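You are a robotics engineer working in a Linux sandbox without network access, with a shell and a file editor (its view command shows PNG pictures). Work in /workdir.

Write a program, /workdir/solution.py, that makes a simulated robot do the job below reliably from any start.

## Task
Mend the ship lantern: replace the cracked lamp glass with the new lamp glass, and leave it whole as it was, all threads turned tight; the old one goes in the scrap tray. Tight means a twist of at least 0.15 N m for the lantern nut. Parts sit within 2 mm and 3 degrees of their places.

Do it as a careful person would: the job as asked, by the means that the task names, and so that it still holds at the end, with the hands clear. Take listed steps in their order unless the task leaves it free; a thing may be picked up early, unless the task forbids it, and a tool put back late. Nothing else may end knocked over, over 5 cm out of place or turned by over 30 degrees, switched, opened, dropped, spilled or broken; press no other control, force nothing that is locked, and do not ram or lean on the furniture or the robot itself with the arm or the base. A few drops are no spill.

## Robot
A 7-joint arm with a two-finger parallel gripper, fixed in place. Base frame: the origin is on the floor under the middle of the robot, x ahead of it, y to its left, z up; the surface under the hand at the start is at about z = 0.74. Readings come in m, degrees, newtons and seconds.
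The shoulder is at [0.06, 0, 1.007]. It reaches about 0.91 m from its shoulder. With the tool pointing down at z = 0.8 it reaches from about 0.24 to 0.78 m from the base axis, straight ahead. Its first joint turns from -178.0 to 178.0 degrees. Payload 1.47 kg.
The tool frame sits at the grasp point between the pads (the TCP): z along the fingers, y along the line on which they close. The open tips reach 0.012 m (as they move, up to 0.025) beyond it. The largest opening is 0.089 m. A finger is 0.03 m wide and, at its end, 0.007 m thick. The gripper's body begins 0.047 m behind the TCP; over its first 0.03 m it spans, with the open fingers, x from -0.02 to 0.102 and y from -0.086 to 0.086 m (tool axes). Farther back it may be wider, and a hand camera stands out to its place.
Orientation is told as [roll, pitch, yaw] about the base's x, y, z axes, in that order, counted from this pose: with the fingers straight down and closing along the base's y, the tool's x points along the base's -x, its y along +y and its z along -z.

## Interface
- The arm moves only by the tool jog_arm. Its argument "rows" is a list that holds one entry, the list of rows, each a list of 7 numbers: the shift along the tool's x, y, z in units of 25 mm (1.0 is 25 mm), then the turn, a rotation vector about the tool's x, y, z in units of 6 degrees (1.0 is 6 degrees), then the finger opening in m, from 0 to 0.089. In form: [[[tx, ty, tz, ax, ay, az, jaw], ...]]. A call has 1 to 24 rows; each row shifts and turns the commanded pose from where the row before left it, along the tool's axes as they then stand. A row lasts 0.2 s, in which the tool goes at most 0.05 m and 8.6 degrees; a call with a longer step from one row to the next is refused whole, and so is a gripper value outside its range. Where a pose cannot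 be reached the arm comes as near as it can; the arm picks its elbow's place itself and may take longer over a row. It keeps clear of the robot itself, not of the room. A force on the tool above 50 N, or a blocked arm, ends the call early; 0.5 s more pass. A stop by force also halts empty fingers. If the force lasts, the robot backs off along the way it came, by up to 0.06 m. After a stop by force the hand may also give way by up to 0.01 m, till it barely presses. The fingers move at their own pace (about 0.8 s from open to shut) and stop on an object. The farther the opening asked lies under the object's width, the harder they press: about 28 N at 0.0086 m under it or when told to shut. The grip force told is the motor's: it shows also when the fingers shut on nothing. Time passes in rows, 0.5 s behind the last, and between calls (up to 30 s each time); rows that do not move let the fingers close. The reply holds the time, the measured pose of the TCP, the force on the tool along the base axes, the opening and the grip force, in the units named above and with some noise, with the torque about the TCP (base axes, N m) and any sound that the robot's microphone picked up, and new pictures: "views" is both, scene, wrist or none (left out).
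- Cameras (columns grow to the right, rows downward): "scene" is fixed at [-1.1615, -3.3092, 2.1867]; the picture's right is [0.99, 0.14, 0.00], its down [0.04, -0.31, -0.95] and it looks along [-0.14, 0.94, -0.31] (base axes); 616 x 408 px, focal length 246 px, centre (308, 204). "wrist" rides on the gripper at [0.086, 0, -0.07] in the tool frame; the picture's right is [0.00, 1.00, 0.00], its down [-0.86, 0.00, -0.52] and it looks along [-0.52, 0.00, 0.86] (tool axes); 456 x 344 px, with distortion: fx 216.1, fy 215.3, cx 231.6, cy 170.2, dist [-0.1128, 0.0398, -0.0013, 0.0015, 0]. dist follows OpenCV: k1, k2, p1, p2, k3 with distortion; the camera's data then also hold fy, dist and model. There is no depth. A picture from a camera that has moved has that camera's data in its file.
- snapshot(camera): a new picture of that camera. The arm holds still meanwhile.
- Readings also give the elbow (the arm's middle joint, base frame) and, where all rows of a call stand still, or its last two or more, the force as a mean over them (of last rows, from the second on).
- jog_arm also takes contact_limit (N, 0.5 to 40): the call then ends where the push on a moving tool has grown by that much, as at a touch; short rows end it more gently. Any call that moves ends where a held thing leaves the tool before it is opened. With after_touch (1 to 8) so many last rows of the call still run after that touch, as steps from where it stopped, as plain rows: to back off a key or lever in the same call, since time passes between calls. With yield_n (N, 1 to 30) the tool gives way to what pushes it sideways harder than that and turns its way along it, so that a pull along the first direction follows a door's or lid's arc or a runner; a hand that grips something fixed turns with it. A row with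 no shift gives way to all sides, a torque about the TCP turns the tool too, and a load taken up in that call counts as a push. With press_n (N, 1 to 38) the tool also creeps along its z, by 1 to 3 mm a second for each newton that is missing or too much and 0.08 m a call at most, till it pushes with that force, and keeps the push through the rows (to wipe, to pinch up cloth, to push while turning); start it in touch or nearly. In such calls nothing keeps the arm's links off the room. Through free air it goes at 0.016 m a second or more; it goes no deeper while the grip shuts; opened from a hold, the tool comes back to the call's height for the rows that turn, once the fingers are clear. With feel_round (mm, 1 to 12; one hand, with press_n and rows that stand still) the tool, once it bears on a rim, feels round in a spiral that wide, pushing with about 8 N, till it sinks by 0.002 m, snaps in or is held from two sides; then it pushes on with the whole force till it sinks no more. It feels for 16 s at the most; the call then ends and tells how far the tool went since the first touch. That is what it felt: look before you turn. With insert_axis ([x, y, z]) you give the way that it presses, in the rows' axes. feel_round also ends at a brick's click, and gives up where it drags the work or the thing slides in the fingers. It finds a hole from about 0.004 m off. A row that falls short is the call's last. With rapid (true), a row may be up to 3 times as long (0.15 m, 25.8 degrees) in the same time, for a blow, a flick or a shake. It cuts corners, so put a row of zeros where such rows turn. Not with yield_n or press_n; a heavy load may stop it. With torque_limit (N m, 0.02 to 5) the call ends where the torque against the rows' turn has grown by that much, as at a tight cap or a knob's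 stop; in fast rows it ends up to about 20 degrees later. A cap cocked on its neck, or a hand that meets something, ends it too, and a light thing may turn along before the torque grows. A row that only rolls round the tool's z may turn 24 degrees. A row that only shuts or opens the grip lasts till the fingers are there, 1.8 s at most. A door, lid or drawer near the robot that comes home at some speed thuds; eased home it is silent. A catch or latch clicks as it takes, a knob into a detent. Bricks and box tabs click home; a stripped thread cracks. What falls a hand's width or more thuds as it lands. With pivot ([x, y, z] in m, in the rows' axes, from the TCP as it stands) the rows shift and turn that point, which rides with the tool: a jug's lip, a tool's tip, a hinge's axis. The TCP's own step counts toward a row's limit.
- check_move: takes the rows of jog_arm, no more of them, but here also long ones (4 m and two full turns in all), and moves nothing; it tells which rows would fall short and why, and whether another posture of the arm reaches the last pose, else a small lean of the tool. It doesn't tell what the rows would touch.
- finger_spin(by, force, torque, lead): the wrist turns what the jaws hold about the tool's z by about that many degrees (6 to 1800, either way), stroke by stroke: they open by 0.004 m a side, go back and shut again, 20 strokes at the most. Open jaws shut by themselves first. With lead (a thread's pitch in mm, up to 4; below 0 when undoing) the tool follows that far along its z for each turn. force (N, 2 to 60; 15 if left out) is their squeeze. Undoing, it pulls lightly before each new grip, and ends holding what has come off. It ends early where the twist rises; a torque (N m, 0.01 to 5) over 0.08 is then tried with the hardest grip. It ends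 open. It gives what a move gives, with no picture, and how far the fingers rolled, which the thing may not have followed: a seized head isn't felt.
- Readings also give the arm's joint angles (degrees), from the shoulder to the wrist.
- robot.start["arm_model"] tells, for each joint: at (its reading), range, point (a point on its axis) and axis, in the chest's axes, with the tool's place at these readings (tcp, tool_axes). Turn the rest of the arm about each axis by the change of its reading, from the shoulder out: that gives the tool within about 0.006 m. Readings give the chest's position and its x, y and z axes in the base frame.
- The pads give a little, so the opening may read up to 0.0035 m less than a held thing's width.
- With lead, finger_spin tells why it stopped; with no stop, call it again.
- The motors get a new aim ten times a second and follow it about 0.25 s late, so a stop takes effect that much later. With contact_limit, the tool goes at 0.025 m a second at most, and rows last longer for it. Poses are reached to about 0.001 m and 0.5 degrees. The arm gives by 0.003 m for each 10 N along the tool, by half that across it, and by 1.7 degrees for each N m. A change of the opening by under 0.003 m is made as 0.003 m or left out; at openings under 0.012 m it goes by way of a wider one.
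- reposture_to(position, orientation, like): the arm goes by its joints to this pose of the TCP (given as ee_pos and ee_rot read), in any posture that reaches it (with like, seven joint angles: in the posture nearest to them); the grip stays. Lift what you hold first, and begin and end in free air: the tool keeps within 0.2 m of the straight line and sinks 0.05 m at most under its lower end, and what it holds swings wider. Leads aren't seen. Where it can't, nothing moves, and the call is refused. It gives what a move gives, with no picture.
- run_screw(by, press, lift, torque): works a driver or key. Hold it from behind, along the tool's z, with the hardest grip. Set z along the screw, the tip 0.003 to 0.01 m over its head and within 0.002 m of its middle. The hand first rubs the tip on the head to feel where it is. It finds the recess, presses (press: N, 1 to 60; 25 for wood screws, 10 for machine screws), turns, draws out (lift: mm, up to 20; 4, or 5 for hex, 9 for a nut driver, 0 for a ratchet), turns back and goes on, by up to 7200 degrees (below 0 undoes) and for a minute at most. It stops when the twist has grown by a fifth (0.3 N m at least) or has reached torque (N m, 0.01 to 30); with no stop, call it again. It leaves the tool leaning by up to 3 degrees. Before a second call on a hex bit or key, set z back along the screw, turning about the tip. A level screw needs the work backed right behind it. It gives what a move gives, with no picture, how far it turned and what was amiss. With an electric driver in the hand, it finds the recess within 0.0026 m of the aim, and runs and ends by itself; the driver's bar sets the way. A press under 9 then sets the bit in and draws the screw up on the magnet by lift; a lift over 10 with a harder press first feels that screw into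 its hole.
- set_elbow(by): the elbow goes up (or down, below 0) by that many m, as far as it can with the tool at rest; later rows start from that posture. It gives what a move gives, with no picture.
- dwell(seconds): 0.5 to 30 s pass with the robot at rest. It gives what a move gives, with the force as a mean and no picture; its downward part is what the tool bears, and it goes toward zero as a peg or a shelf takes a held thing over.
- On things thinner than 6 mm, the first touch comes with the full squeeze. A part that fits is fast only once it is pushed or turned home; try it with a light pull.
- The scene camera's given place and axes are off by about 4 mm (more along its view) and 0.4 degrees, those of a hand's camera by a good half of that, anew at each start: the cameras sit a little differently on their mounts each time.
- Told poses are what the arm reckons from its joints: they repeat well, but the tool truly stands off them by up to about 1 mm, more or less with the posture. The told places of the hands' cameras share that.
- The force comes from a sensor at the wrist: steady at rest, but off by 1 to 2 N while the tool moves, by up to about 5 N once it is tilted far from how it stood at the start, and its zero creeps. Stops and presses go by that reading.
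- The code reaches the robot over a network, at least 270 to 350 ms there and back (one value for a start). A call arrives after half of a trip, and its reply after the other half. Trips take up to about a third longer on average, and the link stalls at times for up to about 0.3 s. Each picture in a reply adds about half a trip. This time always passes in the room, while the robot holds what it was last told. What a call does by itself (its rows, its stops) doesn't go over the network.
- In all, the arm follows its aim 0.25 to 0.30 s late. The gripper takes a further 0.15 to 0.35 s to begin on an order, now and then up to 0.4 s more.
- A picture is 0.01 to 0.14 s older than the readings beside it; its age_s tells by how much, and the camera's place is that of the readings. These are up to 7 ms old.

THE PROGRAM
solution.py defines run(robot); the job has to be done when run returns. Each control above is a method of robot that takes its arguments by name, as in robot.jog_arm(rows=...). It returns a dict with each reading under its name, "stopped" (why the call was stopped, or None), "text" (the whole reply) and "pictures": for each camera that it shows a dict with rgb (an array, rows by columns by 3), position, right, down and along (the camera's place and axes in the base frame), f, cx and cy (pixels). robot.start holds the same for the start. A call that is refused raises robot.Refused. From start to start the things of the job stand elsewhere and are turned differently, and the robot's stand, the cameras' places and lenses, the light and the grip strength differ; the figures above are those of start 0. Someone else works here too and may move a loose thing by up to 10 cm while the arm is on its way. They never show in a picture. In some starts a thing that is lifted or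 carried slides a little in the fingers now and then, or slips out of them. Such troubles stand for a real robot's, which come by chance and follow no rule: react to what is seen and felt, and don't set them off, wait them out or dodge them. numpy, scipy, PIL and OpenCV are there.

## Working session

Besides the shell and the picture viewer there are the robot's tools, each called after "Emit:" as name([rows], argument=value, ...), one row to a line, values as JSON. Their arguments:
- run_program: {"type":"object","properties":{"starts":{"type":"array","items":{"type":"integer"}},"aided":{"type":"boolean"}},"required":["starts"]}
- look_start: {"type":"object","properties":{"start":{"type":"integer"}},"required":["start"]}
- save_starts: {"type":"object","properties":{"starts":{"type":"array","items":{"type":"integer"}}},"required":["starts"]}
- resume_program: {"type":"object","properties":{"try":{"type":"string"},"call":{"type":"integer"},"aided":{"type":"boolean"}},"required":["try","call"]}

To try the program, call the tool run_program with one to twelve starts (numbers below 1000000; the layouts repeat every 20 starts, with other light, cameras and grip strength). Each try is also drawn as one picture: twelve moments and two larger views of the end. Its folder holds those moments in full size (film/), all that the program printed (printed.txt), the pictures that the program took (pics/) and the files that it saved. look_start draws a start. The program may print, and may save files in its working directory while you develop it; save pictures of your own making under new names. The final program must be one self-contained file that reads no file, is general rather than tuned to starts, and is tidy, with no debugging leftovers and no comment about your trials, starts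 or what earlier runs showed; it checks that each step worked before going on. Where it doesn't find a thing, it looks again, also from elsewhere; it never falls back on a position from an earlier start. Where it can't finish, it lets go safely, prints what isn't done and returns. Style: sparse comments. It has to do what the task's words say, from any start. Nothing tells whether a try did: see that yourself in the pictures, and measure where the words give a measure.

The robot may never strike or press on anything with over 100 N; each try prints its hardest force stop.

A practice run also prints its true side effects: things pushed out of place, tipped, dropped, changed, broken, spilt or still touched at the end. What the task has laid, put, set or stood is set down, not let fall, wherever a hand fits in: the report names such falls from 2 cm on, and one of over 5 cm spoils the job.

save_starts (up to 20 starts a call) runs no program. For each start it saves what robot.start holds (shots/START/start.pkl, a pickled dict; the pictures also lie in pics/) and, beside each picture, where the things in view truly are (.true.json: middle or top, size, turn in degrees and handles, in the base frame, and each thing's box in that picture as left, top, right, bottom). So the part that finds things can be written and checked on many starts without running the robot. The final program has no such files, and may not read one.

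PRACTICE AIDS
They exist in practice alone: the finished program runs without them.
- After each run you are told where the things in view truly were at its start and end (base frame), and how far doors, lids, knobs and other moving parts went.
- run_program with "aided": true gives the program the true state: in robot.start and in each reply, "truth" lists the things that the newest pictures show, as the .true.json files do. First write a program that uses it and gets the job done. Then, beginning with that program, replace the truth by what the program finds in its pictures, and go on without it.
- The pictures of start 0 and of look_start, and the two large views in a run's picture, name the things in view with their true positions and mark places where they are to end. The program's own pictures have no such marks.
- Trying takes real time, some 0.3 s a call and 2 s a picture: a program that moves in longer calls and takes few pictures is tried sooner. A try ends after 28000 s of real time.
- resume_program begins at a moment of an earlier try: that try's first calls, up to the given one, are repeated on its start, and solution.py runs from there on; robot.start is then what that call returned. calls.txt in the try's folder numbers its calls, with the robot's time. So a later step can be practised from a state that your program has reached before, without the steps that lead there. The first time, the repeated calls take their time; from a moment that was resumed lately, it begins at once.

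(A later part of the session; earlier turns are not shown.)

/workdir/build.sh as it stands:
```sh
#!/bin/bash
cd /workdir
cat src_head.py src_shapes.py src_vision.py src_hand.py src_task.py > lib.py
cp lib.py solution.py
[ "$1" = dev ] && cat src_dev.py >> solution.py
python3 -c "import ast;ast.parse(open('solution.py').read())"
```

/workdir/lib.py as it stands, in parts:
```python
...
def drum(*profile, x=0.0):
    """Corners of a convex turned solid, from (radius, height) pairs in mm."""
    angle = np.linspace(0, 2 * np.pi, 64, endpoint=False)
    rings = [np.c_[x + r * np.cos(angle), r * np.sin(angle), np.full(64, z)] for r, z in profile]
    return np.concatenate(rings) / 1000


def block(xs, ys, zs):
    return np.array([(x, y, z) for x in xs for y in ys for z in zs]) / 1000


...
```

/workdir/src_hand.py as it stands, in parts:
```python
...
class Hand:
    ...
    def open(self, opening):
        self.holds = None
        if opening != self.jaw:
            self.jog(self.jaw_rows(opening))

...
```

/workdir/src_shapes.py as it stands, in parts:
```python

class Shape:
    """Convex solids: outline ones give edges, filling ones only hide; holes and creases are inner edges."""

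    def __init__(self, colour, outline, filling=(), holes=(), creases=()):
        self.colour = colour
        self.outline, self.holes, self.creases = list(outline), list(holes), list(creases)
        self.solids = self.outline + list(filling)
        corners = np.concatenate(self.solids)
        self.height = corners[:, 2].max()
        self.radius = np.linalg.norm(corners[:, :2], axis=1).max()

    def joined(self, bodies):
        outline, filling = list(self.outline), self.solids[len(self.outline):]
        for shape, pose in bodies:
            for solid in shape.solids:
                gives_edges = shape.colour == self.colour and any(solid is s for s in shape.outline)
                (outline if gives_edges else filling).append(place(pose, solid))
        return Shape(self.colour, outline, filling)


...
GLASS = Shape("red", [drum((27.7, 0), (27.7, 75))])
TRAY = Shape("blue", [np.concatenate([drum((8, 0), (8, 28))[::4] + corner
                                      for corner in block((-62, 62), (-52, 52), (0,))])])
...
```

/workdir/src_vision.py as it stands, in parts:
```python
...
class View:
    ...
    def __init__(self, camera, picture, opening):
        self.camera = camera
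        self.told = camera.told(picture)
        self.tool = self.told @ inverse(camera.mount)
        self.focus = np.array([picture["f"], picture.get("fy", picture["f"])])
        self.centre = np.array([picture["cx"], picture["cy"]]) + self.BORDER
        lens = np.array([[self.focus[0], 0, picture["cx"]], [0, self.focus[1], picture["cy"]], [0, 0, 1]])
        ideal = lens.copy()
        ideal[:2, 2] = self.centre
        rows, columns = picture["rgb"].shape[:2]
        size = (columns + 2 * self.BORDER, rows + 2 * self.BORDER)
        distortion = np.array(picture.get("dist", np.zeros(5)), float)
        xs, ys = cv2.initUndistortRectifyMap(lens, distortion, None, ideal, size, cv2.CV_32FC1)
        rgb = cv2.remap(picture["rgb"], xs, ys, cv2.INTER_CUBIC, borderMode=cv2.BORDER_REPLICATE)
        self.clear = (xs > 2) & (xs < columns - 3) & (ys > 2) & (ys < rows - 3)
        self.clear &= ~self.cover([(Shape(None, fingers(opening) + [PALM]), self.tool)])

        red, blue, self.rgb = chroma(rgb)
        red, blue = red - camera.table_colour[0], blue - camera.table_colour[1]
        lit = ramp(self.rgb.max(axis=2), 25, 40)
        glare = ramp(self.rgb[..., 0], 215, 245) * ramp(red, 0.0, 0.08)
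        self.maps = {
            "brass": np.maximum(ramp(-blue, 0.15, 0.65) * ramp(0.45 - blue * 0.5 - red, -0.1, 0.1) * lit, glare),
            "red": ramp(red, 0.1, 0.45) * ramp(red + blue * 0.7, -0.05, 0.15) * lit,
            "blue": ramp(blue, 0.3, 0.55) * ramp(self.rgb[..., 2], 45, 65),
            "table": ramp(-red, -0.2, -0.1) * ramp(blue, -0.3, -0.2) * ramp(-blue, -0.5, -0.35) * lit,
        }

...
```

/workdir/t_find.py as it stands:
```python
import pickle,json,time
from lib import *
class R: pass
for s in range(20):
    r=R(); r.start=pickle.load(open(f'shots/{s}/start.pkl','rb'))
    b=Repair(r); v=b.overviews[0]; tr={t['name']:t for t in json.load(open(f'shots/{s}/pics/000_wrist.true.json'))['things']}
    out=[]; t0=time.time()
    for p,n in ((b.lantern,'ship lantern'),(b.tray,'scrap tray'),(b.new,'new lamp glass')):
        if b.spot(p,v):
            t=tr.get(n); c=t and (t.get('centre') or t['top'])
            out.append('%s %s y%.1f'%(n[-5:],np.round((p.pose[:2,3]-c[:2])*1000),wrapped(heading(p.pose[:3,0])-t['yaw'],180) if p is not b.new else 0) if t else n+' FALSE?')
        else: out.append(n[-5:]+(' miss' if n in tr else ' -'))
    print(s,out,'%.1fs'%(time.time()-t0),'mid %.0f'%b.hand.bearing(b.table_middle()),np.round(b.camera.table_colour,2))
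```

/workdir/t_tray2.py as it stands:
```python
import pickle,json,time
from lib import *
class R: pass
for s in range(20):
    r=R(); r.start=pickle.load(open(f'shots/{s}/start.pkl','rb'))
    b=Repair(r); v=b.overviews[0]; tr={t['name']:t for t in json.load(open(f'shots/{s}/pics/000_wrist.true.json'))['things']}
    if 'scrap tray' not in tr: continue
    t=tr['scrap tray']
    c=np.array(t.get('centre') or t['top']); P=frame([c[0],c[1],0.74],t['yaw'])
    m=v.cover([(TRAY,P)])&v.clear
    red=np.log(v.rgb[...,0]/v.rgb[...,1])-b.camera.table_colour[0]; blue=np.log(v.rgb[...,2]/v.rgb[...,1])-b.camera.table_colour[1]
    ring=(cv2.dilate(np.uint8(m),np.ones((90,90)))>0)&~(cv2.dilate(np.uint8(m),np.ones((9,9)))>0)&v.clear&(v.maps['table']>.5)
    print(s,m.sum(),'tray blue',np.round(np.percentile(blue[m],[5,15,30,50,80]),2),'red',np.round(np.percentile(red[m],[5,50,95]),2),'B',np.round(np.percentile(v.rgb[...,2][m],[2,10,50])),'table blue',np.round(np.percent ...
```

View /workdir/my/a.png

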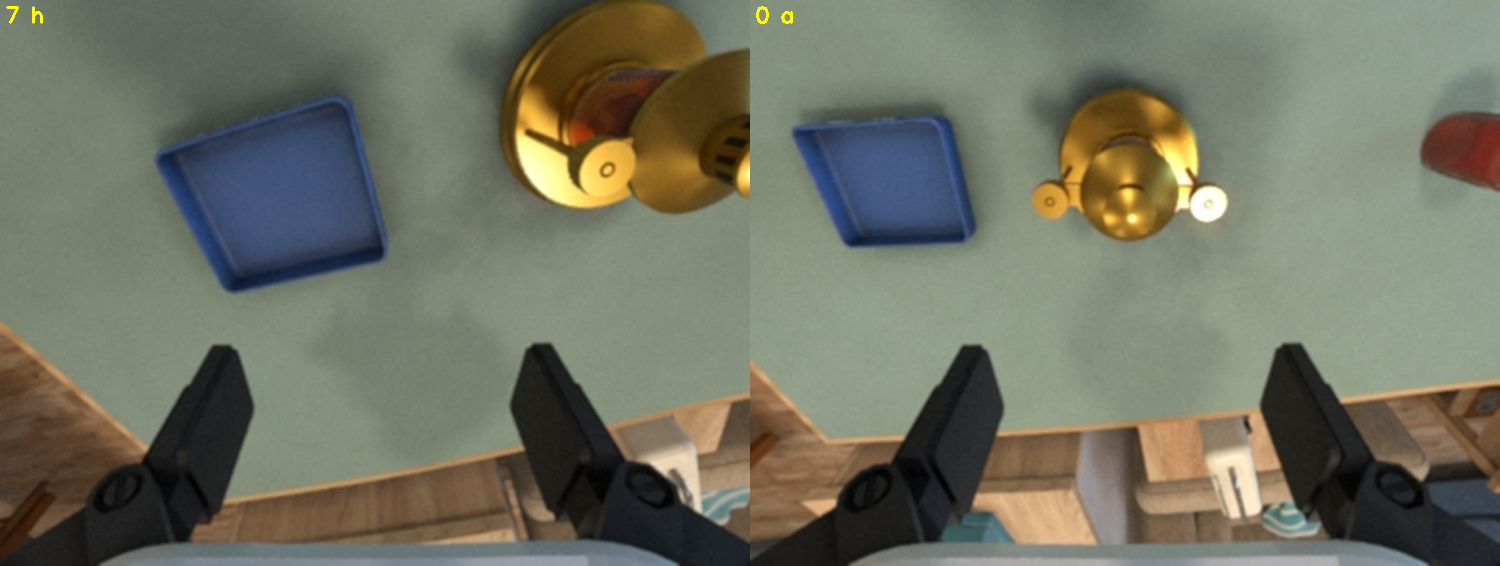

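```bash
cd /workdir && sed -i 's/if .scrap tray. not in tr: continue/if "scrap tray" not in tr: continue/; s/    red=np.log/    if m.sum()<300: continue\n    red=np.log/' t_tray2.py && python3 t_tray2.py; sed -i 's/"blue": ramp(blue, 0.3, 0.55) \* ramp(self.rgb\[..., 2\], 45, 65)/"blue": ramp(blue, 0.16, 0.32) * ramp(self.rgb[..., 2], 38, 52)/' src_vision.py && ./build.sh dev && python3 t_find.py
```

```text
0 5675 tray blue [0.06 0.32 0.4  0.42 0.45] red [-0.31 -0.09  0.01] B [ 60.  66. 106.] table blue [-0.02 -0.01  0.  ]
2 1230 tray blue [0.04 0.14 0.21 0.33 0.43] red [-0.3  -0.05  0.03] B [48. 53. 84.] table blue [-0.01  0.01  0.24]
3 3257 tray blue [0.02 0.19 0.42 0.43 0.49] red [-0.33 -0.12  0.03] B [ 60.  67. 105.] table blue [-0.03 -0.02 -0.01]
4 2964 tray blue [0.12 0.31 0.37 0.4  0.45] red [-0.34 -0.05  0.01] B [ 52.  63. 104.] table blue [-0.    0.02  0.03]
5 1503 tray blue [-0.01  0.02  0.21  0.54  0.62] red [-0.38 -0.25  0.03] B [58. 63. 79.] table blue [-0.03 -0.01  0.  ]
7 5099 tray blue [0.09 0.23 0.35 0.4  0.48] red [-0.34 -0.07  0.02] B [45. 55. 89.] table blue [-0.02 -0.01  0.  ]
8 1936 tray blue [0.05 0.35 0.42 0.48 0.62] red [-0.38 -0.18  0.  ] B [53. 59. 89.] table blue [-0.03 -0.02 -0.01]
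11 5281 tray blue [0.1  0.26 0.37 0.4  0.45] red [-0.28 -0.07  0.02] B [ 52.  65. 105.] table blue [-0.02  0.    0.01]
12 5802 tray blue [0.09 0.37 0.41 0.43 0.53] red [-0.38 -0.12  0.  ] B [ 58.  66. 108.] table blue [-0.02  0.    0.02]
13 4963 tray blue [0.06 0.21 0.38 0.41 0.48] red [-0.32 -0.07  0.05] B [ 42.  60. 104.] table blue [-0.02 -0.    0.01]
14 1366 tray blue [-0.    0.06  0.24  0.38  0.55] red [-0.35 -0.07  0.03] B [59. 64. 92.] table blue [-0.03 -0.02 -0.01]
15 3790 tray blue [0.06 0.29 0.42 0.43 0.46] red [-0.32 -0.12  0.04] B [ 53.  61. 100.] table blue [-0.03 -0.02 -0.01]
16 3061 tray blue [0.06 0.12 0.38 0.43 0.49] red [-0.3  -0.1   0.06] B [ 55.  66. 102.] table blue [-0.01  0.    0.01]
19 2305 tray blue [0.04 0.14 0.32 0.36 0.41] red [-0.22 -0.03  0.08] B [ 39.  54. 100.] table blue [-0.    0.02  0.03]
0 ['ntern [ 3. -2.] y0.2', ' tray miss', 'glass [ 1. -1.] y0.0'] 0.3s mid -57 [-0.09 -0.12]
1 ['ntern [-1.  1.] y60.0', ' tray miss', 'glass [-3.  2.] y0.0'] 0.2s mid -46 [-0.1  -0.11]
2 ['ntern [-6.  7.] y-0.5', ' tray miss', 'glass [-4.  7.] y0.0'] 0.3s mid -59 [-0.08 -0.15]
3 ['ntern [-2. -2.] y0.1', ' tray [-2. -5.] y0.1', 'glass [-2.  0.] y0.0'] 0.3s mid -57 [-0.12 -0.1 ]
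4 ['ntern [-8. -4.] y-79.5', ' tray [-2. -4.] y-0.6', 'glass miss'] 0.2s mid -54 [-0.08 -0.13]
5 ['ntern [ 0. -5.] y0.2', ' tray [14. -3.] y89.2', 'glass [ 2. -4.] y0.0'] 0.3s mid -57 [-0.03 -0.15]
6 ['ntern [-3. -5.] y0.7', ' tray miss', 'glass miss'] 0.1s mid -52 [-0.11 -0.1 ]
7 ['ntern [1. 0.] y0.2', ' tray miss', 'glass [ 3. -2.] y0.0'] 0.2s mid -52 [-0.07 -0.16]
8 ['ntern [-1. -1.] y-0.2', ' tray miss', 'glass [-1. -2.] y0.0'] 0.3s mid -57 [-0.06 -0.09]
9 ['ntern [ 9. -6.] y-43.2', ' tray miss', 'glass miss'] 0.1s mid -62 [-0.12 -0.11]
10 ['ntern [-3.  0.] y0.1', ' tray miss', 'glass [-1. -2.] y0.0'] 0.2s mid -52 [-0.1 -0.1]
11 ['ntern [-3. -3.] y0.3', ' tray miss', 'glass [-1. -3.] y0.0'] 0.3s mid -54 [-0.09 -0.1 ]
12 ['ntern [-2. -0.] y87.5', ' tray miss', 'glass [-0.  3.] y0.0'] 0.4s mid -57 [-0.06 -0.1 ]
13 ['ntern [-0. -3.] y0.4', ' tray miss', 'glass [ 2. -3.] y0.0'] 0.3s mid -56 [-0.1 -0.1]
14 ['ntern [-1. -4.] y-0.1', ' tray miss', 'glass [-1. -3.] y0.0'] 0.3s mid -56 [-0.1 -0.1]
15 ['ntern [-2.  2.] y0.3', ' tray miss', 'glass [-5. -1.] y0.0'] 0.5s mid -55 [-0.1  -0.12]
16 ['ntern [ 9. -4.] y-27.3', ' tray [0. 4.] y0.2', 'glass miss'] 0.2s mid -56 [-0.06 -0.14]
17 ['ntern [-3.  1.] y1.5', ' tray miss', 'glass [-4. -1.] y0.0'] 0.3s mid -50 [-0.11 -0.1 ]
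18 ['ntern [ 2. -8.] y-0.2', ' tray miss', 'glass [ 7. -3.] y0.0'] 0.3s mid -55 [-0.09 -0.07]
19 ['ntern [-4. -2.] y-0.2', ' tray miss', 'glass miss'] 0.3s mid -57 [-0.04 -0.14]
```

```bash
cd /workdir && python3 - <<'E'
s=open('src_shapes.py').read()
old=s[s.index('TRAY = Shape'):s.index('PALM =')]
new='''TRAY = Shape("blue", [slab(70, 60, 8, (25, 28))], filling=[slab(70, 60, 8, (0, 25))])

'''
s=s.replace(old,new)
s=s.replace('''class Shape:''','''def slab(x, y, radius, zs):
    """Corners of a block with rounded uprights."""
    corner = drum(*[(radius, z) for z in zs])[::4]
    return np.concatenate([corner + middle for middle in block((radius - x, x - radius), (radius - y, y - radius), (0,))])


class Shape:''')
open('src_shapes.py','w').write(s)
E
./build.sh dev && python3 t_find.py | cut -c1-100
```

```text
0 ['ntern [ 3. -2.] y0.2', ' tray [ 3. -1.] y0.3', 'glass [ 1. -1.] y0.0'] 0.3s mid -57 [-0.09 -0.12
1 ['ntern [-1.  1.] y60.0', ' tray miss', 'glass [-3.  2.] y0.0'] 0.2s mid -46 [-0.1  -0.11]
2 ['ntern [-6.  7.] y-0.5', ' tray [-10.  13.] y2.6', 'glass [-4.  7.] y0.0'] 0.3s mid -59 [-0.08 -0
3 ['ntern [-2. -2.] y0.1', ' tray [-6. -2.] y-0.8', 'glass [-2.  0.] y0.0'] 0.4s mid -57 [-0.12 -0.1
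4 ['ntern [-8. -4.] y-79.5', ' tray [-9. -0.] y-0.4', 'glass miss'] 0.3s mid -54 [-0.08 -0.13]
5 ['ntern [ 0. -5.] y0.2', ' tray miss', 'glass [ 2. -4.] y0.0'] 0.3s mid -57 [-0.03 -0.15]
6 ['ntern [-3. -5.] y0.7', ' tray miss', 'glass miss'] 0.1s mid -52 [-0.11 -0.1 ]
7 ['ntern [1. 0.] y0.2', ' tray [1. 7.] y-0.1', 'glass [ 3. -2.] y0.0'] 0.3s mid -52 [-0.07 -0.16]
8 ['ntern [-1. -1.] y-0.2', ' tray miss', 'glass [-1. -2.] y0.0'] 0.3s mid -57 [-0.06 -0.09]
9 ['ntern [ 9. -6.] y-43.2', ' tray miss', 'glass miss'] 0.1s mid -62 [-0.12 -0.11]
10 ['ntern [-3.  0.] y0.1', ' tray miss', 'glass [-1. -2.] y0.0'] 0.2s mid -52 [-0.1 -0.1]
11 ['ntern [-3. -3.] y0.3', ' tray [-3.  1.] y-0.5', 'glass [-1. -3.] y0.0'] 0.3s mid -54 [-0.09 -0.
12 ['ntern [-2. -0.] y87.5', ' tray [-4.  1.] y0.5', 'glass [-0.  3.] y0.0'] 0.4s mid -57 [-0.06 -0.
13 ['ntern [-0. -3.] y0.4', ' tray [-2. -1.] y-0.3', 'glass [ 2. -3.] y0.0'] 0.3s mid -56 [-0.1 -0.1
14 ['ntern [-1. -4.] y-0.1', ' tray miss', 'glass [-1. -3.] y0.0'] 0.2s mid -56 [-0.1 -0.1]
15 ['ntern [-2.  2.] y0.3', ' tray [-4.  1.] y-0.0', 'glass [-5. -1.] y0.0'] 0.4s mid -55 [-0.1  -0.
16 ['ntern [ 9. -4.] y-27.3', ' tray [0. 4.] y0.2', 'glass miss'] 0.2s mid -56 [-0.06 -0.14]
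17 ['ntern [-3.  1.] y1.5', ' tray miss', 'glass [-4. -1.] y0.0'] 0.3s mid -50 [-0.11 -0.1 ]
18 ['ntern [ 2. -8.] y-0.2', ' tray miss', 'glass [ 7. -3.] y0.0'] 0.3s mid -55 [-0.09 -0.07]
19 ['ntern [-4. -2.] y-0.2', ' tray [-7.  3.] y1.4', 'glass miss'] 0.3s mid -57 [-0.04 -0.14]
```

Emit:
run_program(starts=[0], aided=true)

```text
start 0: the program ran to its end; ended at 1005 s after 525 calls; force stops 0; side effects: none; picture: runs/011_start0/film.png
truly, at the start (base frame, m): ship lantern middle [0.413, -0.539, 0.799], turned -143.0 degrees; new lamp glass middle [0.646, -0.327, 0.777], turned 20.0 degrees; lantern hood middle [0.413, -0.539, 0.86], turned -143.0 degrees; lantern nut middle [0.455, -0.508, 0.851], turned -143.0 degrees; lantern nut middle [0.37, -0.571, 0.851], turned -143.0 degrees; cracked lamp glass middle [0.413, -0.539, 0.801], turned -143.0 degrees; scrap tray top [0.238, -0.691, 0.744], turned -141.0 degrees
truly, at the end (base frame, m): ship lantern middle [0.413, -0.538, 0.799], turned -143.0 degrees; lantern hood middle [0.413, -0.538, 0.86], turned -143.0 degrees; lantern nut middle [0.455, -0.507, 0.851], turned 51.0 degrees; lantern nut middle [0.37, -0.57, 0.851], turned 121.0 degrees; cracked lamp glass middle [0.239, -0.681, 0.781], turned -75.0 degrees; scrap tray top [0.238, -0.691, 0.744], turned -141.0 degrees; scrap tray middle [0.238, -0.691, 0.754], turned -141.0 degrees
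                                                                                                                                                                                                                                                                                                                                                                                                                                                                                                                                                                                                                                                                                                                                                                                                                                                                                                                                                                                                                                                                                                                                                                                                                                                                                                                                                                                                                                                                                                                                                                                                                                                                                                                                                                                                                                                                                                                                                                                                                                                                                                                                                                                                                                                                                                                                                                                                                                                                                                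                                                                                                end
```

```bash
cd /workdir; wc runs/011_start0/printed.txt; head -c 22000 runs/011_start0/printed.txt | cut -c1-190
```

```text
  678 10341 79361 runs/011_start0/printed.txt
     TRUE ship lantern[0.413, -0.539, 0.799] y-143 t0; new[0.646, -0.327, 0.777] y20 t0; hood[0.413, -0.539, 0.86] y-143 t0; nut[0.455, -0.508, 0.851] y-143 t0; nut[0.37, -0.571, 0.851] y-14
1 1s open<overview<find [0.2344, -0.4211, 1.1224] [0.0, 0.0, 0.0] F[0.0, -0.1, 0.1] Mz0.00 w0.0888/0 J3,4,7 -1 95 113  
2 5s travel<overview<find [0.3641, -0.4705, 1.0697] [0.2, 27.1, 123.0] F[0.0, 0.0, -0.1] Mz0.01 w0.0888/0 J3,4,7 -1 114 0  
3 PIC 1 overview<find<survey
     TRUE scrap tray[0.238, -0.691, 0.754] y-141 t0
     fit spot<find<survey n1 r66 (0.4144 -0.5361 0.7400 y36.7 t0.0) d(-0.1 1.8 0.0) share 0.93 
     fit spot<find<survey n1 r89 (0.2417 -0.6849 0.7400 y39.4 t0.0) d(1.3 2.7 0.0) share 0.85 
     fit spot<find<survey n1 r28 (0.6460 -0.3234 0.7400 y0.0 t0.0) d(-1.0 -1.7 0.0) share 0.98 
4 11s travel<calibrate [0.4574, -0.5044, 0.9191] [-0.1, -0.1, -96.7] F[-0.3, -0.1, 0.0] Mz-0.01 w0.0888/0 J3,4,7 11 73 -131  
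5 PIC 2 calibrate
     fit measure<calibrate n1 r66 (0.4123 -0.5406 0.7400 y37.0 t0.0) d(-2.2 -4.5 0.0) share 0.85 
6 13s roll_to<calibrate [0.4578, -0.5045, 0.9194] [-0.2, 0.2, 172.7] F[0.0, -0.3, 0.0] Mz-0.01 w0.0888/0 J3,4,7 -5 73 -46  
7 PIC 3 calibrate
8 15s roll_to<calibrate [0.4575, -0.5046, 0.9192] [-0.2, -0.2, 83.0] F[0.1, -0.2, -0.2] Mz-0.01 w0.0888/0 J3,4,7 -21 73 38  
9 PIC 4 calibrate
10 18s roll_to<calibrate [0.4576, -0.504, 0.9192] [0.0, -0.2, -6.8] F[-0.1, -0.5, -0.9] Mz-0.01 w0.0888/0 J3,4,7 -36 73 122  
11 PIC 5 calibrate
     fit calibrate n4 r66 (0.4138 -0.5386 0.7398 y36.7 t0.0) d(1.5 2.1 -0.2) share 0.89 [-0.5  -0.57 -0.47  0.13  0.3   0.18]
12 20s open<calibrate [0.4577, -0.504, 0.9192] [0.0, -0.2, -6.8] F[0.0, -0.4, -0.7] Mz-0.01 w0.0000/23 J3,4,7 -36 73 122  
13 22s move<calibrate [0.4568, -0.5063, 0.8935] [0.0, -0.2, -6.8] F[-0.1, 0.2, 0.0] Mz0.00 w0.0000/24 J3,4,7 -36 75 122  
14 24s move<feel_down<calibrate [0.4569, -0.5064, 0.8825] [0.0, -0.2, -6.8] F[-0.5, 0.1, 0.5] Mz0.00 w0.0000/22 J3,4,7 -35 75 121 TOUCH 
15 26s move<rise<calibrate [0.4565, -0.5067, 0.9127] [0.0, -0.2, -6.9] F[0.3, -0.1, -0.4] Mz-0.01 w0.0000/23 J3,4,7 -36 73 122  
     fit calibrate n4 r66 (0.4138 -0.5386 0.7400 y36.7 t0.0) d(0.0 0.0 0.0) share 0.88 [-0.5  -0.45 -0.63  0.13  0.3   0.18]
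16 28s open<sight_lantern<unscrew [0.4565, -0.5067, 0.9129] [0.0, -0.2, -6.8] F[0.2, -0.1, -0.4] Mz-0.01 w0.0884/0 J3,4,7 -36 73 122  
17 32s travel<sight_lantern<unscrew [0.4141, -0.5384, 0.915] [0.2, 0.1, 126.6] F[0.4, -0.2, -0.3] Mz-0.01 w0.0884/0 J3,4,7 -14 73 -8  
18 PIC 6 sight_lantern<unscrew<remove_nut
     fit measure<sight_lantern<unscrew n1 r66 (0.4136 -0.5387 0.7400 y36.5 t0.0) d(-0.2 -0.1 0.0) share 0.94 
19 35s open<straddle<unscrew [0.4141, -0.5383, 0.9146] [0.2, 0.1, 126.5] F[0.3, -0.2, -0.2] Mz-0.01 w0.0380/0 J3,4,7 -14 73 -8  
20 40s travel<straddle<unscrew [0.4563, -0.5062, 0.8983] [0.0, -0.1, -32.2] F[0.1, -0.6, -0.3] Mz0.00 w0.0380/0 J3,4,7 -40 74 146  
21 PIC 7 straddle<unscrew<remove_nut
     fit measure<straddle<unscrew n1 r66 (0.4136 -0.5387 0.7400 y36.6 t0.0) d(0.0 0.0 0.0) share 0.82 
22 41s move<straddle<unscrew [0.4563, -0.5063, 0.8919] [0.0, 0.0, -32.1] F[0.2, -0.6, -0.5] Mz0.00 w0.0380/0 J3,4,7 -39 74 145  
23 43s move<feel_down<straddle [0.4566, -0.5067, 0.876] [0.0, 0.0, -32.1] F[-0.2, -0.3, 0.1] Mz0.00 w0.0380/0 J3,4,7 -39 76 145  
24 45s rest<unscrew<remove_nut [0.4564, -0.5068, 0.8764] [0.0, -0.1, -32.1] F[-0.2, -0.2, 0.2] Mz0.00 w0.0380/0 J3,4,7 -39 76 145  
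25 49s stroke<unscrew<remove_nut [0.4554, -0.508, 0.8773] [-0.1, -0.2, -71.6] F[-1.5, -2.6, -0.3] Mz-0.02 w0.0232/26 J3,4,7 17 77 -154  
26 53s stroke<unscrew<remove_nut [0.4563, -0.5066, 0.878] [0.0, 0.0, -32.2] F[0.2, -0.4, -0.4] Mz-0.01 w0.0344/0 J3,4,7 -41 76 144  
27 58s stroke<unscrew<remove_nut [0.4556, -0.5075, 0.8785] [-0.3, 0.0, -71.7] F[-1.1, -3.4, -1.1] Mz-0.03 w0.0232/16 J3,4,7 18 76 -153  
28 62s stroke<unscrew<remove_nut [0.4559, -0.5067, 0.8797] [0.1, 0.0, -32.3] F[-0.4, 0.1, -0.4] Mz0.01 w0.0348/0 J3,4,7 -40 75 145  
29 67s stroke<unscrew<remove_nut [0.4555, -0.5073, 0.8802] [-0.2, 0.2, -71.8] F[-3.5, -0.5, -0.2] Mz-0.03 w0.0232/16 J3,4,7 16 76 -154  
30 71s stroke<unscrew<remove_nut [0.4558, -0.5071, 0.8801] [0.1, -0.1, -32.3] F[-0.4, -0.2, -0.7] Mz0.00 w0.0344/0 J3,4,7 -39 76 145  
31 75s stroke<unscrew<remove_nut [0.4555, -0.5074, 0.8816] [-0.2, 0.0, -71.7] F[-2.1, -2.7, -0.2] Mz-0.02 w0.0232/15 J3,4,7 17 76 -154  
32 80s stroke<unscrew<remove_nut [0.4568, -0.5063, 0.8819] [0.0, -0.3, -32.0] F[-0.2, -0.2, -0.5] Mz0.00 w0.0344/0 J3,4,7 -41 76 144  
33 84s stroke<unscrew<remove_nut [0.4554, -0.5071, 0.8828] [-0.1, -0.2, -71.7] F[-1.4, -3.5, -1.9] Mz-0.03 w0.0232/16 J3,4,7 18 76 -153  
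34 89s stroke<unscrew<remove_nut [0.4568, -0.5064, 0.8829] [0.0, -0.1, -32.2] F[-0.5, -0.2, -0.5] Mz0.00 w0.0348/0 J3,4,7 -40 75 145  
35 94s stroke<unscrew<remove_nut [0.4558, -0.5073, 0.8843] [-0.1, 0.1, -71.7] F[-3.9, -0.7, -0.6] Mz-0.03 w0.0232/15 J3,4,7 16 76 -154  
36 98s stroke<unscrew<remove_nut [0.4571, -0.5067, 0.8838] [-0.1, 0.0, -32.1] F[-0.2, 0.1, -0.3] Mz0.01 w0.0344/0 J3,4,7 -39 75 145  
37 102s stroke<unscrew<remove_nut [0.4559, -0.5072, 0.8857] [0.1, 0.1, -71.8] F[-2.1, -0.3, -0.1] Mz-0.01 w0.0232/27 J3,4,7 16 76 -154  
38 104s move<rise<unscrew [0.4562, -0.5069, 0.889] [0.1, 0.1, -72.0] F[-1.0, 0.0, -0.7] Mz0.00 w0.0232/27 J3,4,7 16 75 -154  
39 105s rest<unscrew<remove_nut [0.4561, -0.5069, 0.889] [0.2, 0.1, -72.0] F[-0.6, 0.1, -0.5] Mz0.00 w0.0232/27 J3,4,7 16 75 -154  
40 107s move<rise<remove_nut [0.4565, -0.5068, 0.9004] [0.2, 0.0, -72.0] F[-0.2, -0.3, -1.0] Mz-0.01 w0.0232/27 J3,4,7 16 74 -154  
41 112s travel<set_down<park [0.3646, -0.3452, 0.8138] [0.1, -0.5, 131.5] F[-0.9, 0.0, -1.0] Mz0.00 w0.0232/27 J3,4,7 -6 130 -1  
42 PIC 8 set_down<park<remove_nut
     TRUE ship lantern[0.414, -0.539, 0.799] y-143 t0; nut[0.364, -0.345, 0.785] y109 t0
     fit check_grip<set_down<park n1 r12 (0.3649 -0.3429 0.7769 y131.6 t0.5) d(-1.6 0.3 -0.8) share 0.92 
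43 114s move<set_down<park [0.3663, -0.3453, 0.7873] [0.2, -0.5, 131.6] F[-0.3, -0.2, -0.6] Mz0.00 w0.0232/27 J3,4,7 -6 130 -2  
44 116s move<feel_down<set_down [0.3663, -0.3455, 0.7755] [0.2, -0.5, 131.6] F[-0.4, -0.3, 0.5] Mz0.00 w0.0232/27 J3,4,7 -6 130 -2 TOUCH 
45 118s open<let_go<set_down [0.3663, -0.3454, 0.7754] [0.2, -0.5, 131.6] F[-0.5, 0.0, 0.3] Mz0.00 w0.0384/0 J3,4,7 -6 130 -2  
46 120s move<rise<park [0.3659, -0.3459, 0.8105] [0.2, -0.4, 131.6] F[-0.4, 0.1, -0.2] Mz-0.01 w0.0384/0 J3,4,7 -6 129 -2  
47 PIC 9 park<remove_nut
     TRUE nut[0.366, -0.345, 0.747] y109 t0
     fit measure<park<remove_nut n1 r12 (0.3670 -0.3442 0.7400 y131.5 t0.0) d(1.8 0.4 0.0) share 0.92 
48 122s open<sight_lantern<unscrew [0.3661, -0.3458, 0.8102] [0.2, -0.5, 131.6] F[-0.4, 0.2, -0.2] Mz0.00 w0.0888/0 J3,4,7 -6 129 -2  
49 125s travel<sight_lantern<unscrew [0.4135, -0.5389, 0.9134] [-0.1, -0.6, 126.7] F[-0.5, 0.2, -0.6] Mz0.00 w0.0888/0 J3,4,7 -10 72 -7  
50 PIC 10 sight_lantern<unscrew<remove_nut
     TRUE hood[0.414, -0.539, 0.86] y-143 t0; nut[0.371, -0.571, 0.851] y-143 t0; cracked[0.414, -0.539, 0.801] y-143 t0
     fit measure<sight_lantern<unscrew n1 r66 (0.4142 -0.5383 0.7400 y37.4 t0.0) d(0.7 0.3 0.0) share 0.94 
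51 128s open<straddle<unscrew [0.4135, -0.5389, 0.9138] [0.0, -0.5, 126.8] F[-0.5, 0.1, -0.4] Mz0.00 w0.0376/0 J3,4,7 -10 72 -7  
52 133s travel<straddle<unscrew [0.3718, -0.5718, 0.898] [0.2, 0.3, -41.4] F[0.1, 0.1, 0.0] Mz0.01 w0.0376/0 J3,4,7 -39 70 146  
53 PIC 11 straddle<unscrew<remove_nut
     fit measure<straddle<unscrew n1 r66 (0.4141 -0.5380 0.7400 y37.7 t0.0) d(-0.1 0.3 0.0) share 0.84 
54 135s move<straddle<unscrew [0.3718, -0.5707, 0.8917] [0.2, 0.3, -41.3] F[-0.4, -0.3, -0.1] Mz0.01 w0.0376/0 J3,4,7 -39 71 146  
55 136s move<feel_down<straddle [0.3722, -0.5709, 0.8756] [0.2, 0.3, -41.3] F[0.0, -0.3, -0.5] Mz0.00 w0.0376/0 J3,4,7 -38 72 145  
56 138s rest<unscrew<remove_nut [0.372, -0.5711, 0.8758] [0.2, 0.3, -41.3] F[0.0, -0.3, -0.4] Mz0.00 w0.0376/0 J3,4,7 -38 72 145  
57 142s stroke<unscrew<remove_nut [0.3713, -0.5716, 0.8765] [-0.3, 0.0, -81.2] F[-0.4, -0.1, -0.2] Mz0.03 w0.0232/28 J3,4,7 18 73 -153  
58 147s stroke<unscrew<remove_nut [0.3718, -0.5717, 0.8769] [-0.1, 0.4, -41.3] F[-0.5, -0.4, -0.2] Mz0.00 w0.0344/0 J3,4,7 -38 72 146  
59 151s stroke<unscrew<remove_nut [0.3715, -0.5719, 0.8778] [-0.4, 0.4, -81.0] F[-0.8, -0.2, -2.5] Mz0.02 w0.0232/15 J3,4,7 19 72 -153  
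60 156s stroke<unscrew<remove_nut [0.3716, -0.5708, 0.8779] [0.1, 0.5, -41.6] F[-0.8, -0.2, -0.4] Mz0.01 w0.0348/0 J3,4,7 -38 72 146  
61 160s stroke<unscrew<remove_nut [0.3714, -0.572, 0.8792] [-0.4, 0.4, -80.9] F[-3.1, -0.3, -1.8] Mz-0.02 w0.0232/16 J3,4,7 19 72 -153  
62 164s stroke<unscrew<remove_nut [0.3717, -0.5719, 0.8798] [0.0, 0.1, -41.7] F[-0.1, -0.2, 0.3] Mz-0.01 w0.0348/0 J3,4,7 -37 72 146  
63 169s stroke<unscrew<remove_nut [0.3711, -0.5716, 0.8805] [-0.3, 0.2, -81.0] F[-2.9, -0.7, -0.7] Mz-0.03 w0.0232/16 J3,4,7 18 72 -154  
64 173s stroke<unscrew<remove_nut [0.3717, -0.5716, 0.8811] [0.1, 0.1, -41.4] F[-0.4, 0.1, 0.5] Mz0.00 w0.0344/0 J3,4,7 -38 72 146  
65 177s stroke<unscrew<remove_nut [0.3713, -0.5717, 0.882] [-0.3, 0.0, -80.8] F[-1.7, -2.5, -2.7] Mz-0.01 w0.0232/15 J3,4,7 19 73 -153  
66 182s stroke<unscrew<remove_nut [0.3725, -0.5714, 0.8826] [-0.2, 0.4, -41.3] F[-0.4, 0.2, -0.1] Mz0.00 w0.0348/0 J3,4,7 -39 71 146  
67 186s stroke<unscrew<remove_nut [0.3711, -0.5715, 0.8834] [-0.3, 0.3, -81.1] F[-2.7, 0.6, -0.5] Mz0.02 w0.0232/16 J3,4,7 18 72 -154  
68 191s stroke<unscrew<remove_nut [0.3718, -0.5709, 0.8836] [0.1, 0.2, -41.5] F[-0.5, -0.2, -0.5] Mz0.00 w0.0348/0 J3,4,7 -38 72 146  
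69 195s stroke<unscrew<remove_nut [0.3714, -0.5717, 0.8856] [0.0, 0.3, -81.0] F[-1.9, 0.5, -0.4] Mz-0.01 w0.0232/27 J3,4,7 17 72 -154  
70 197s move<rise<unscrew [0.3716, -0.5711, 0.8881] [0.0, 0.3, -81.1] F[-0.5, -0.1, -0.9] Mz-0.01 w0.0232/27 J3,4,7 17 72 -154  
71 198s rest<unscrew<remove_nut [0.3716, -0.5712, 0.8881] [0.0, 0.3, -81.1] F[-0.4, 0.0, -0.8] Mz-0.01 w0.0232/28 J3,4,7 17 72 -154  
72 200s move<rise<remove_nut [0.3714, -0.5711, 0.8989] [0.0, 0.3, -81.1] F[-0.1, 0.4, -1.3] Mz-0.01 w0.0232/27 J3,4,7 17 71 -154  
73 205s travel<set_down<park [0.2516, -0.4194, 0.8105] [-0.5, 0.3, 114.5] F[0.3, 0.1, -1.0] Mz-0.01 w0.0232/27 J3,4,7 -9 130 -3  
74 PIC 12 set_down<park<remove_nut
     TRUE nut[0.252, -0.419, 0.783] y92 t0
     fit check_grip<set_down<park n1 r12 (0.2525 -0.4176 0.7750 y114.7 t0.5) d(-1.2 1.7 -0.7) share 0.93 
75 207s move<set_down<park [0.2535, -0.4216, 0.7846] [0.0, 0.1, 114.6] F[-0.2, 0.1, -0.8] Mz-0.01 w0.0232/27 J3,4,7 -8 130 -3  
76 210s move<feel_down<set_down [0.2534, -0.4217, 0.7747] [0.0, 0.1, 114.6] F[0.0, -0.3, 0.5] Mz0.01 w0.0232/27 J3,4,7 -8 130 -4 TOUCH 
77 211s open<let_go<set_down [0.2534, -0.4217, 0.7746] [0.0, 0.1, 114.6] F[0.0, -0.1, 0.3] Mz0.00 w0.0384/0 J3,4,7 -8 130 -4  
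78 213s move<rise<park [0.2537, -0.4216, 0.8089] [0.0, 0.2, 114.7] F[-0.1, 0.5, -0.3] Mz-0.01 w0.0384/0 J3,4,7 -9 130 -2  
79 PIC 13 park<remove_nut
     TRUE nut[0.253, -0.421, 0.747] y92 t0
     fit measure<park<remove_nut n1 r12 (0.2544 -0.4204 0.7400 y114.6 t0.0) d(1.9 0.4 0.0) share 0.83 
80 215s open<sight_lantern<remove_hood [0.2536, -0.4215, 0.8088] [0.0, 0.1, 114.7] F[0.0, 0.2, -0.4] Mz-0.01 w0.0888/0 J3,4,7 -9 129 -2  
81 218s travel<sight_lantern<remove_hood [0.4132, -0.5384, 0.9148] [-0.2, -0.2, 127.6] F[0.0, 0.1, 0.0] Mz0.00 w0.0888/0 J3,4,7 -6 72 -7  
82 PIC 14 sight_lantern<remove_hood
     fit measure<sight_lantern<remove_hood n1 r66 (0.4142 -0.5384 0.7400 y37.2 t0.0) d(-0.1 -0.1 0.0) share 0.91 
83 221s roll_to<sight_lantern<remove_hood [0.4129, -0.5378, 0.9147] [0.1, -0.1, -26.7] F[0.1, 0.4, -0.5] Mz0.00 w0.0888/0 J3,4,7 -31 72 139  
84 PIC 15 sight_lantern<remove_hood
     fit measure<sight_lantern<remove_hood n2 r66 (0.4139 -0.5384 0.7400 y37.1 t0.0) d(-0.2 -0.0 0.0) share 0.90 
85 223s open<pick_up<remove_hood [0.4132, -0.5378, 0.915] [0.1, -0.1, -26.4] F[-0.1, 0.1, -0.3] Mz0.00 w0.0516/0 J3,4,7 -31 72 139  
86 228s travel<pick_up<remove_hood [0.413, -0.5378, 0.927] [-0.1, -0.1, 127.2] F[-0.2, -0.1, -0.3] Mz-0.01 w0.0516/0 J3,4,7 -6 71 -6  
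87 PIC 16 pick_up<remove_hood
     fit measure<pick_up<remove_hood n1 r66 (0.4140 -0.5386 0.7400 y37.3 t0.0) d(0.1 -0.2 0.0) share 0.92 
88 230s move<pick_up<remove_hood [0.4129, -0.5381, 0.9189] [-0.1, -0.2, 127.0] F[0.0, 0.4, -0.5] Mz0.01 w0.0516/0 J3,4,7 -6 72 -6  
89 232s move<feel_down<pick_up [0.4132, -0.5385, 0.8864] [-0.1, -0.1, 127.0] F[-0.4, 0.4, 0.3] Mz0.00 w0.0516/0 J3,4,7 -6 75 -6  
90 234s grip<pick_up<remove_hood [0.4131, -0.5385, 0.8866] [-0.1, -0.1, 127.0] F[-0.6, 0.5, 0.3] Mz0.01 w0.0316/27 J3,4,7 -6 75 -6  
91 236s move<rise<remove_hood [0.4132, -0.5382, 0.9092] [-0.1, -0.1, 127.0] F[-0.6, 0.3, -2.3] Mz0.00 w0.0316/27 J3,4,7 -6 73 -6  
92 242s travel<set_down<park [0.3766, -0.2034, 0.8292] [-0.1, -0.1, 127.1] F[-0.3, 0.1, -1.9] Mz0.00 w0.0316/26 J3,4,7 -1 147 20  
93 243s travel<set_down<park [0.3762, -0.2006, 0.8287] [-0.1, -0.1, 127.1] F[-0.2, -0.2, -1.5] Mz-0.01 w0.0316/27 J3,4,7 -0 147 20  
94 PIC 17 set_down<park<remove_hood
     TRUE hood[0.377, -0.201, 0.802] y-143 t0
     fit check_grip<set_down<park n1 r62 (0.3778 -0.2001 0.7751 y37.7 t1.4) d(-1.4 -0.6 0.0) share 0.76 
95 245s move<set_down<park [0.3772, -0.1989, 0.802] [-0.5, 1.2, 127.1] F[-0.6, 0.4, -1.2] Mz-0.01 w0.0316/27 J3,4,7 -0 149 21  
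96 247s move<feel_down<set_down [0.3769, -0.199, 0.7937] [-0.4, 1.1, 127.0] F[-0.6, 0.2, -1.8] Mz0.01 w0.0316/27 J3,4,7 -0 150 21 TOUCH 
97 249s open<let_go<set_down [0.3771, -0.1991, 0.794] [-0.5, 1.1, 127.0] F[-0.5, 0.2, -0.3] Mz0.01 w0.0524/0 J3,4,7 -0 150 21  
98 250s move<rise<park [0.3764, -0.1993, 0.8291] [-0.5, 1.1, 127.0] F[-0.3, -0.1, -0.2] Mz0.00 w0.0524/0 J3,4,7 -1 149 21  
99 PIC 18 park<remove_hood
     TRUE hood[0.378, -0.2, 0.767] y-143 t0
     fit measure<park<remove_hood n1 r62 (0.3787 -0.1988 0.7400 y37.4 t0.0) d(0.2 1.7 0.0) share 0.83 
100 253s open<overview<find [0.3764, -0.1995, 0.8289] [-0.4, 1.2, 127.0] F[-0.4, -0.1, -0.1] Mz-0.01 w0.0888/0 J3,4,7 -1 149 21  
101 257s travel<overview<find [0.202, -0.5428, 1.0699] [-0.1, 26.9, 105.1] F[0.1, 0.4, 0.5] Mz-0.02 w0.0888/0 J3,4,7 -26 114 1  
102 PIC 19 overview<find<scrap_old_glass
     fit spot<find<scrap_old_glass n1 r89 (0.2395 -0.6876 0.7400 y39.3 t0.0) d(-0.2 3.2 0.0) share 0.71 
103 260s travel<sight_lantern<scrap_old_glass [0.4135, -0.5383, 0.9163] [-0.1, 0.1, 127.5] F[-0.3, -0.6, -0.1] Mz0.00 w0.0888/0 J3,4,7 -16 73 -10  
104 PIC 20 sight_lantern<scrap_old_glass
     fit measure<sight_lantern<scrap_old_glass n1 r66 (0.4142 -0.5386 0.7400 y37.4 t0.0) d(0.2 0.0 0.0) share 0.94 
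105 262s open<pick_up<scrap_old_glass [0.4132, -0.538, 0.9152] [-0.1, 0.1, 127.5] F[-0.5, -0.4, -0.2] Mz0.00 w0.0760/0 J3,4,7 -16 73 -10  
106 266s travel<pick_up<scrap_old_glass [0.4138, -0.539, 0.8752] [-0.2, -0.2, 37.4] F[-0.4, 0.2, -0.4] Mz-0.01 w0.0760/0 J3,4,7 -31 76 74  
107 PIC 21 pick_up<scrap_old_glass
     fit measure<pick_up<scrap_old_glass n1 r66 (0.4141 -0.5383 0.7400 y37.4 t0.0) d(-0.1 0.3 0.0) share 0.90 
108 267s move<pick_up<scrap_old_glass [0.4131, -0.5386, 0.8673] [-0.2, -0.2, 37.5] F[-0.5, -0.2, 0.2] Mz0.00 w0.0760/0 J3,4,7 -30 77 74  
109 270s move<feel_down<pick_up [0.4133, -0.5382, 0.8348] [-0.2, -0.2, 37.5] F[-0.3, 0.0, -0.1] Mz-0.01 w0.0760/0 J3,4,7 -30 79 73  
110 271s grip<pick_up<scrap_old_glass [0.4134, -0.5383, 0.8353] [-0.3, -0.2, 37.5] F[-0.4, 0.4, 0.5] Mz-0.02 w0.0560/28 J3,4,7 -30 79 73  
111 273s move<rise<scrap_old_glass [0.4137, -0.539, 0.8474] [-0.3, -0.2, 37.5] F[-0.4, -0.3, -2.1] Mz0.00 w0.0560/28 J3,4,7 -30 78 73  
112 279s travel<set_down<scrap_old_glass [0.2577, -0.6292, 0.8481] [-0.7, -0.3, 90.7] F[0.3, 0.2, -1.1] Mz-0.01 w0.0560/28 J3,4,7 -21 72 8  
113 281s travel<set_down<scrap_old_glass [0.2369, -0.6791, 0.8502] [-0.5, 0.0, 104.8] F[-0.4, 0.3, -1.3] Mz-0.01 w0.0560/28 J3,4,7 -18 49 -6  
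114 PIC 22 set_down<scrap_old_glass
     TRUE cracked[0.237, -0.68, 0.816] y-75 t0
     fit check_grip<set_down<scrap_old_glass n1 r28 (0.2380 -0.6779 0.7776 y104.8 t1.1) d(-1.1 0.0 -1.2) share 1.00 
115 283s move<set_down<scrap_old_glass [0.2387, -0.6803, 0.8238] [0.0, -0.6, 104.7] F[-0.2, 0.3, -1.1] Mz0.00 w0.0560/28 J3,4,7 -17 48 -6  
116 285s move<feel_down<set_down [0.2392, -0.6809, 0.8155] [-0.1, -0.6, 104.7] F[-0.1, 0.0, -0.3] Mz-0.01 w0.0560/28 J3,4,7 -17 48 -6 TOUCH 
117 287s open<let_go<set_down [0.2389, -0.68, 0.8154] [-0.1, -0.6, 104.7] F[-0.5, 0.2, -0.3] Mz-0.01 w0.0764/0 J3,4,7 -17 49 -6  
118 289s move<rise<scrap_old_glass [0.238, -0.6801, 0.8645] [-0.1, -1.0, 104.7] F[-0.2, -0.1, -0.6] Mz-0.01 w0.0764/0 J3,4,7 -17 42 -5  
119 290s open<sight_lantern<fit_new_glass [0.2383, -0.6801, 0.8653] [-0.1, -0.9, 104.7] F[-0.1, -0.1, -0.5] Mz-0.01 w0.0888/0 J3,4,7 -17 42 -5  
120 293s travel<sight_lantern<fit_new_glass [0.4133, -0.5386, 0.9147] [0.0, 0.0, 127.5] F[-0.4, -0.5, 0.0] Mz-0.01 w0.0888/0 J3,4,7 -14 73 -9  
121 PIC 23 sight_lantern<fit_new_glass
     TRUE cracked[0.239, -0.681, 0.781] y-75 t0
     fit measure<sight_lantern<fit_new_glass n1 r66 (0.4140 -0.5387 0.7400 y37.5 t0.0) d(-0.1 -0.4 0.0) share 0.94 
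122 296s roll_to<sight_lantern<fit_new_glass [0.4137, -0.5387, 0.9151] [0.1, -0.3, -26.5] F[-0.6, 0.1, -0.1] Mz-0.01 w0.0888/0 J3,4,7 -40 72 135  
123 PIC 24 sight_lantern<fit_new_glass
     fit measure<sight_lantern<fit_new_glass n2 r66 (0.4140 -0.5386 0.7400 y37.6 t0.0) d(-0.0 0.1 0.0) share 0.92 
124 298s open<pick_up<fit_new_glass [0.4137, -0.5386, 0.915] [0.1, -0.3, -26.4] F[-0.4, 0.1, -0.2] Mz-0.01 w0.0760/0 J3,4,7 -40 72 135  
125 304s travel<pick_up<fit_new_glass [0.6378, -0.329, 0.9179] [-0.1, 0.1, 146.0] F[-0.6, 0.1, -0.3] Mz-0.02 w0.0760/0 J3,4,7 -7 63 2  
126 305s travel<pick_up<fit_new_glass [0.6451, -0.3227, 0.8529] [-0.2, 0.4, 151.2] F[-0.6, 0.2, 0.3] Mz-0.02 w0.0760/0 J3,4,7 -6 69 -2  
127 PIC 25 pick_up<fit_new_glass
     fit measure<pick_up<fit_new_glass n1 r28 (0.6473 -0.3268 0.7400 y0.0 t0.0) d(1.3 -3.4 0.0) share 0.77 
128 307s move<pick_up<fit_new_glass [0.6463, -0.3264, 0.844] [-0.2, 0.4, 151.2] F[-0.3, 0.1, -0.3] Mz-0.02 w0.0760/0 J3,4,7 -6 68 -3  
129 309s move<feel_down<pick_up [0.6462, -0.3267, 0.8113] [-0.2, 0.3, 151.2] F[-0.5, -0.1, -0.1] Mz-0.01 w0.0760/0 J3,4,7 -6 70 -3  
130 311s grip<pick_up<fit_new_glass [0.6462, -0.3268, 0.8115] [-0.1, 0.4, 151.2] F[-0.8, -0.3, 0.3] Mz-0.01 w0.0548/26 J3,4,7 -6 70 -3  
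131 312s move<rise<fit_new_glass [0.646, -0.3257, 0.8274] [-0.2, 0.4, 151.2] F[-0.2, 0.0, -1.6] Mz-0.01 w0.0548/25 J3,4,7 -6 69 -3  
132 PIC 26 fit_new_glass
     TRUE new[0.646, -0.326, 0.793] y20 t0
     fit check_grip<fit_new_glass n1 r28 (0.6473 -0.3250 0.7571 y151.2 t3.9) d(-1.5 -0.8 1.0) share 0.95 
133 318s travel<insert<fit_new_glass [0.3784, -0.4861, 0.8715] [0.2, 4.0, 38.0] F[-0.2, 0.0, -1.5] Mz0.00 w0.0548/26 J3,4,7 -35 97 76  
134 320s travel<insert<fit_new_glass [0.4183, -0.5367, 0.8584] [0.2, 3.9, 38.0] F[-0.5, 0.3, -1.3] Mz0.00 w0.0548/26 J3,4,7 -32 77 76  
135 PIC 27 check_lantern_and_grip<insert<fit_new_glass
     TRUE new[0.416, -0.538, 0.825] y-94 t4
     fit check_grip<check_lantern_and_grip<insert n1 r28 (0.4139 -0.5396 0.7889 y38.0 t1.8) d(-1.5 -1.0 0.3) share 1.00 
     fit measure<check_lantern_and_grip<insert n1 r66 (0.4141 -0.5385 0.7400 y37.3 t0.0) d(0.1 0.1 0.0) share 0.89 
136 322s move<insert<fit_new_glass [0.4181, -0.5376, 0.8594] [0.3, 2.1, 38.0] F[0.0, 0.3, -1.4] Mz-0.01 w0.0548/26 J3,4,7 -31 76 75  
137 323s move<insert<fit_new_glass [0.4175, -0.5375, 0.8433] [0.2, 2.1, 38.0] F[-0.2, 0.3, -1.2] Mz0.00 w0.0548/26 J3,4,7 -31 77 75  
138 325s move<feel_down<insert [0.4171, -0.5378, 0.8397] [0.3, 2.4, 38.0] F[-1.7, -0.5, -1.2] Mz0.00 w0.0548/26 J3,4,7 -31 77 75 TOUCH 
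139 327s move<feel_down<insert [0.417, -0.5379, 0.8369] [0.3, 2.3, 38.0] F[-1.4, 0.3, -0.1] Mz-0.01 w0.0548/26 J3,4,7 -30 78 74 TOUCH 
140 328s move<feel_down<insert [0.417, -0.5379, 0.8369] [0.3, 2.2, 38.0] F[-1.0, 0.1, 0.2] Mz0.00 w0.0548/26 J3,4,7 -30 78 74 TOUCH 
141 330s move<feel_down<insert [0.417, -0.5378, 0.8369] [0.3, 2.2, 38.0] F[-2.6, 0.6, 4.0] Mz0.01 w0.0548/26 J3,4,7 -30 78 74  
142 331s move<rise<insert [0.4171, -0.5379, 0.837] [0.4, 2.3, 38.0] F[-2.2, -0.1, 0.6] Mz-0.01 w0.0548/26 J3,4,7 -30 77 75  
143 332s move<insert<fit_new_glass [0.4194, -0.5367, 0.8432] [0.2, 1.9, 37.5] F[-0.1, -0.3, -1.1] Mz-0.01 w0.0548/26 J3,4,7 -30 77 75  
144 333s move<feel_down<insert [0.4181, -0.537, 0.8415] [0.2, 2.0, 37.5] F[-1.4, -0.1, 0.0] Mz-0.01 w0.0548/25 J3,4,7 -30 77 75 TOUCH 
145 335s move<feel_down<insert [0.4177, -0.5371, 0.8404] [0.3, 2.2, 37.5] F[-2.3, -0.4, -1.3] Mz0.00 w0.0548/26 J3,4,7 -31 77 75 TOUCH 
146 336s move<feel_down<insert [0.4187, -0.5372, 0.8417] [0.2, 2.0, 37.5] F[-1.5, -0.3, -0.2] Mz0.00 w0.0548/26 J3,4,7 -31 77 75 TOUCH 
147 338s move<insert<fit_new_glass [0.4192, -0.5362, 0.8589] [0.1, 1.9, 37.5] F[-0.1, 0.1, -1.4] Mz-0.01 w0.0548/26 J3,4,7 -31 76 75  
148 PIC 28 check_lantern_and_grip<insert<fit_new_glass
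     TRUE new[0.418, -0.537, 0.825] y-94 t3
     fit check_grip<check_lantern_and_grip<insert n1 r28 (0.4155 -0.5381 0.7883 y37.5 t1.8) d(-1.0 -0.6 -0.3) share 1.00 
     fit measure<check_lantern_and_grip<insert n1 r66 (0.4139 -0.5386 0.7400 y37.5 t0.0) d(-0.1 0.0 0.0) share 0.92 
149 339s move<insert<fit_new_glass [0.4188, -0.5374, 0.8593] [-0.3, 0.0, 37.5] F[-0.4, 0.2, -1.5] Mz-0.01 w0.0548/26 J3,4,7 -30 77 74  
150 341s move<insert<fit_new_glass [0.4187, -0.5374, 0.8429] [-0.3, 0.1, 37.5] F[0.0, -0.4, -1.2] Mz-0.01 w0.0548/26 J3,4,7 -30 78 74  
151 342s move<feel_down<insert [0.419, -0.5377, 0.8421] [-0.3, 0.0, 37.5] F[-0.3, 0.3, -0.3] Mz0.00 w0.0548/26 J3,4,7 -30 78 74 TOUCH 
152 344s move<feel_down<insert [0.4191, -0.5378, 0.8421] [-0.3, 0.0, 37.5] F[-0.1, 0.4, -0.1] Mz0.00 w0.0548/26 J3,4,7 -30 78 74 TOUCH 
153 345s move<rise<insert [0.4187, -0.5373, 0.8459] [-0.3, 0.1, 37.5] F[0.0, 0.0, -1.2] Mz0.00 w0.05
```

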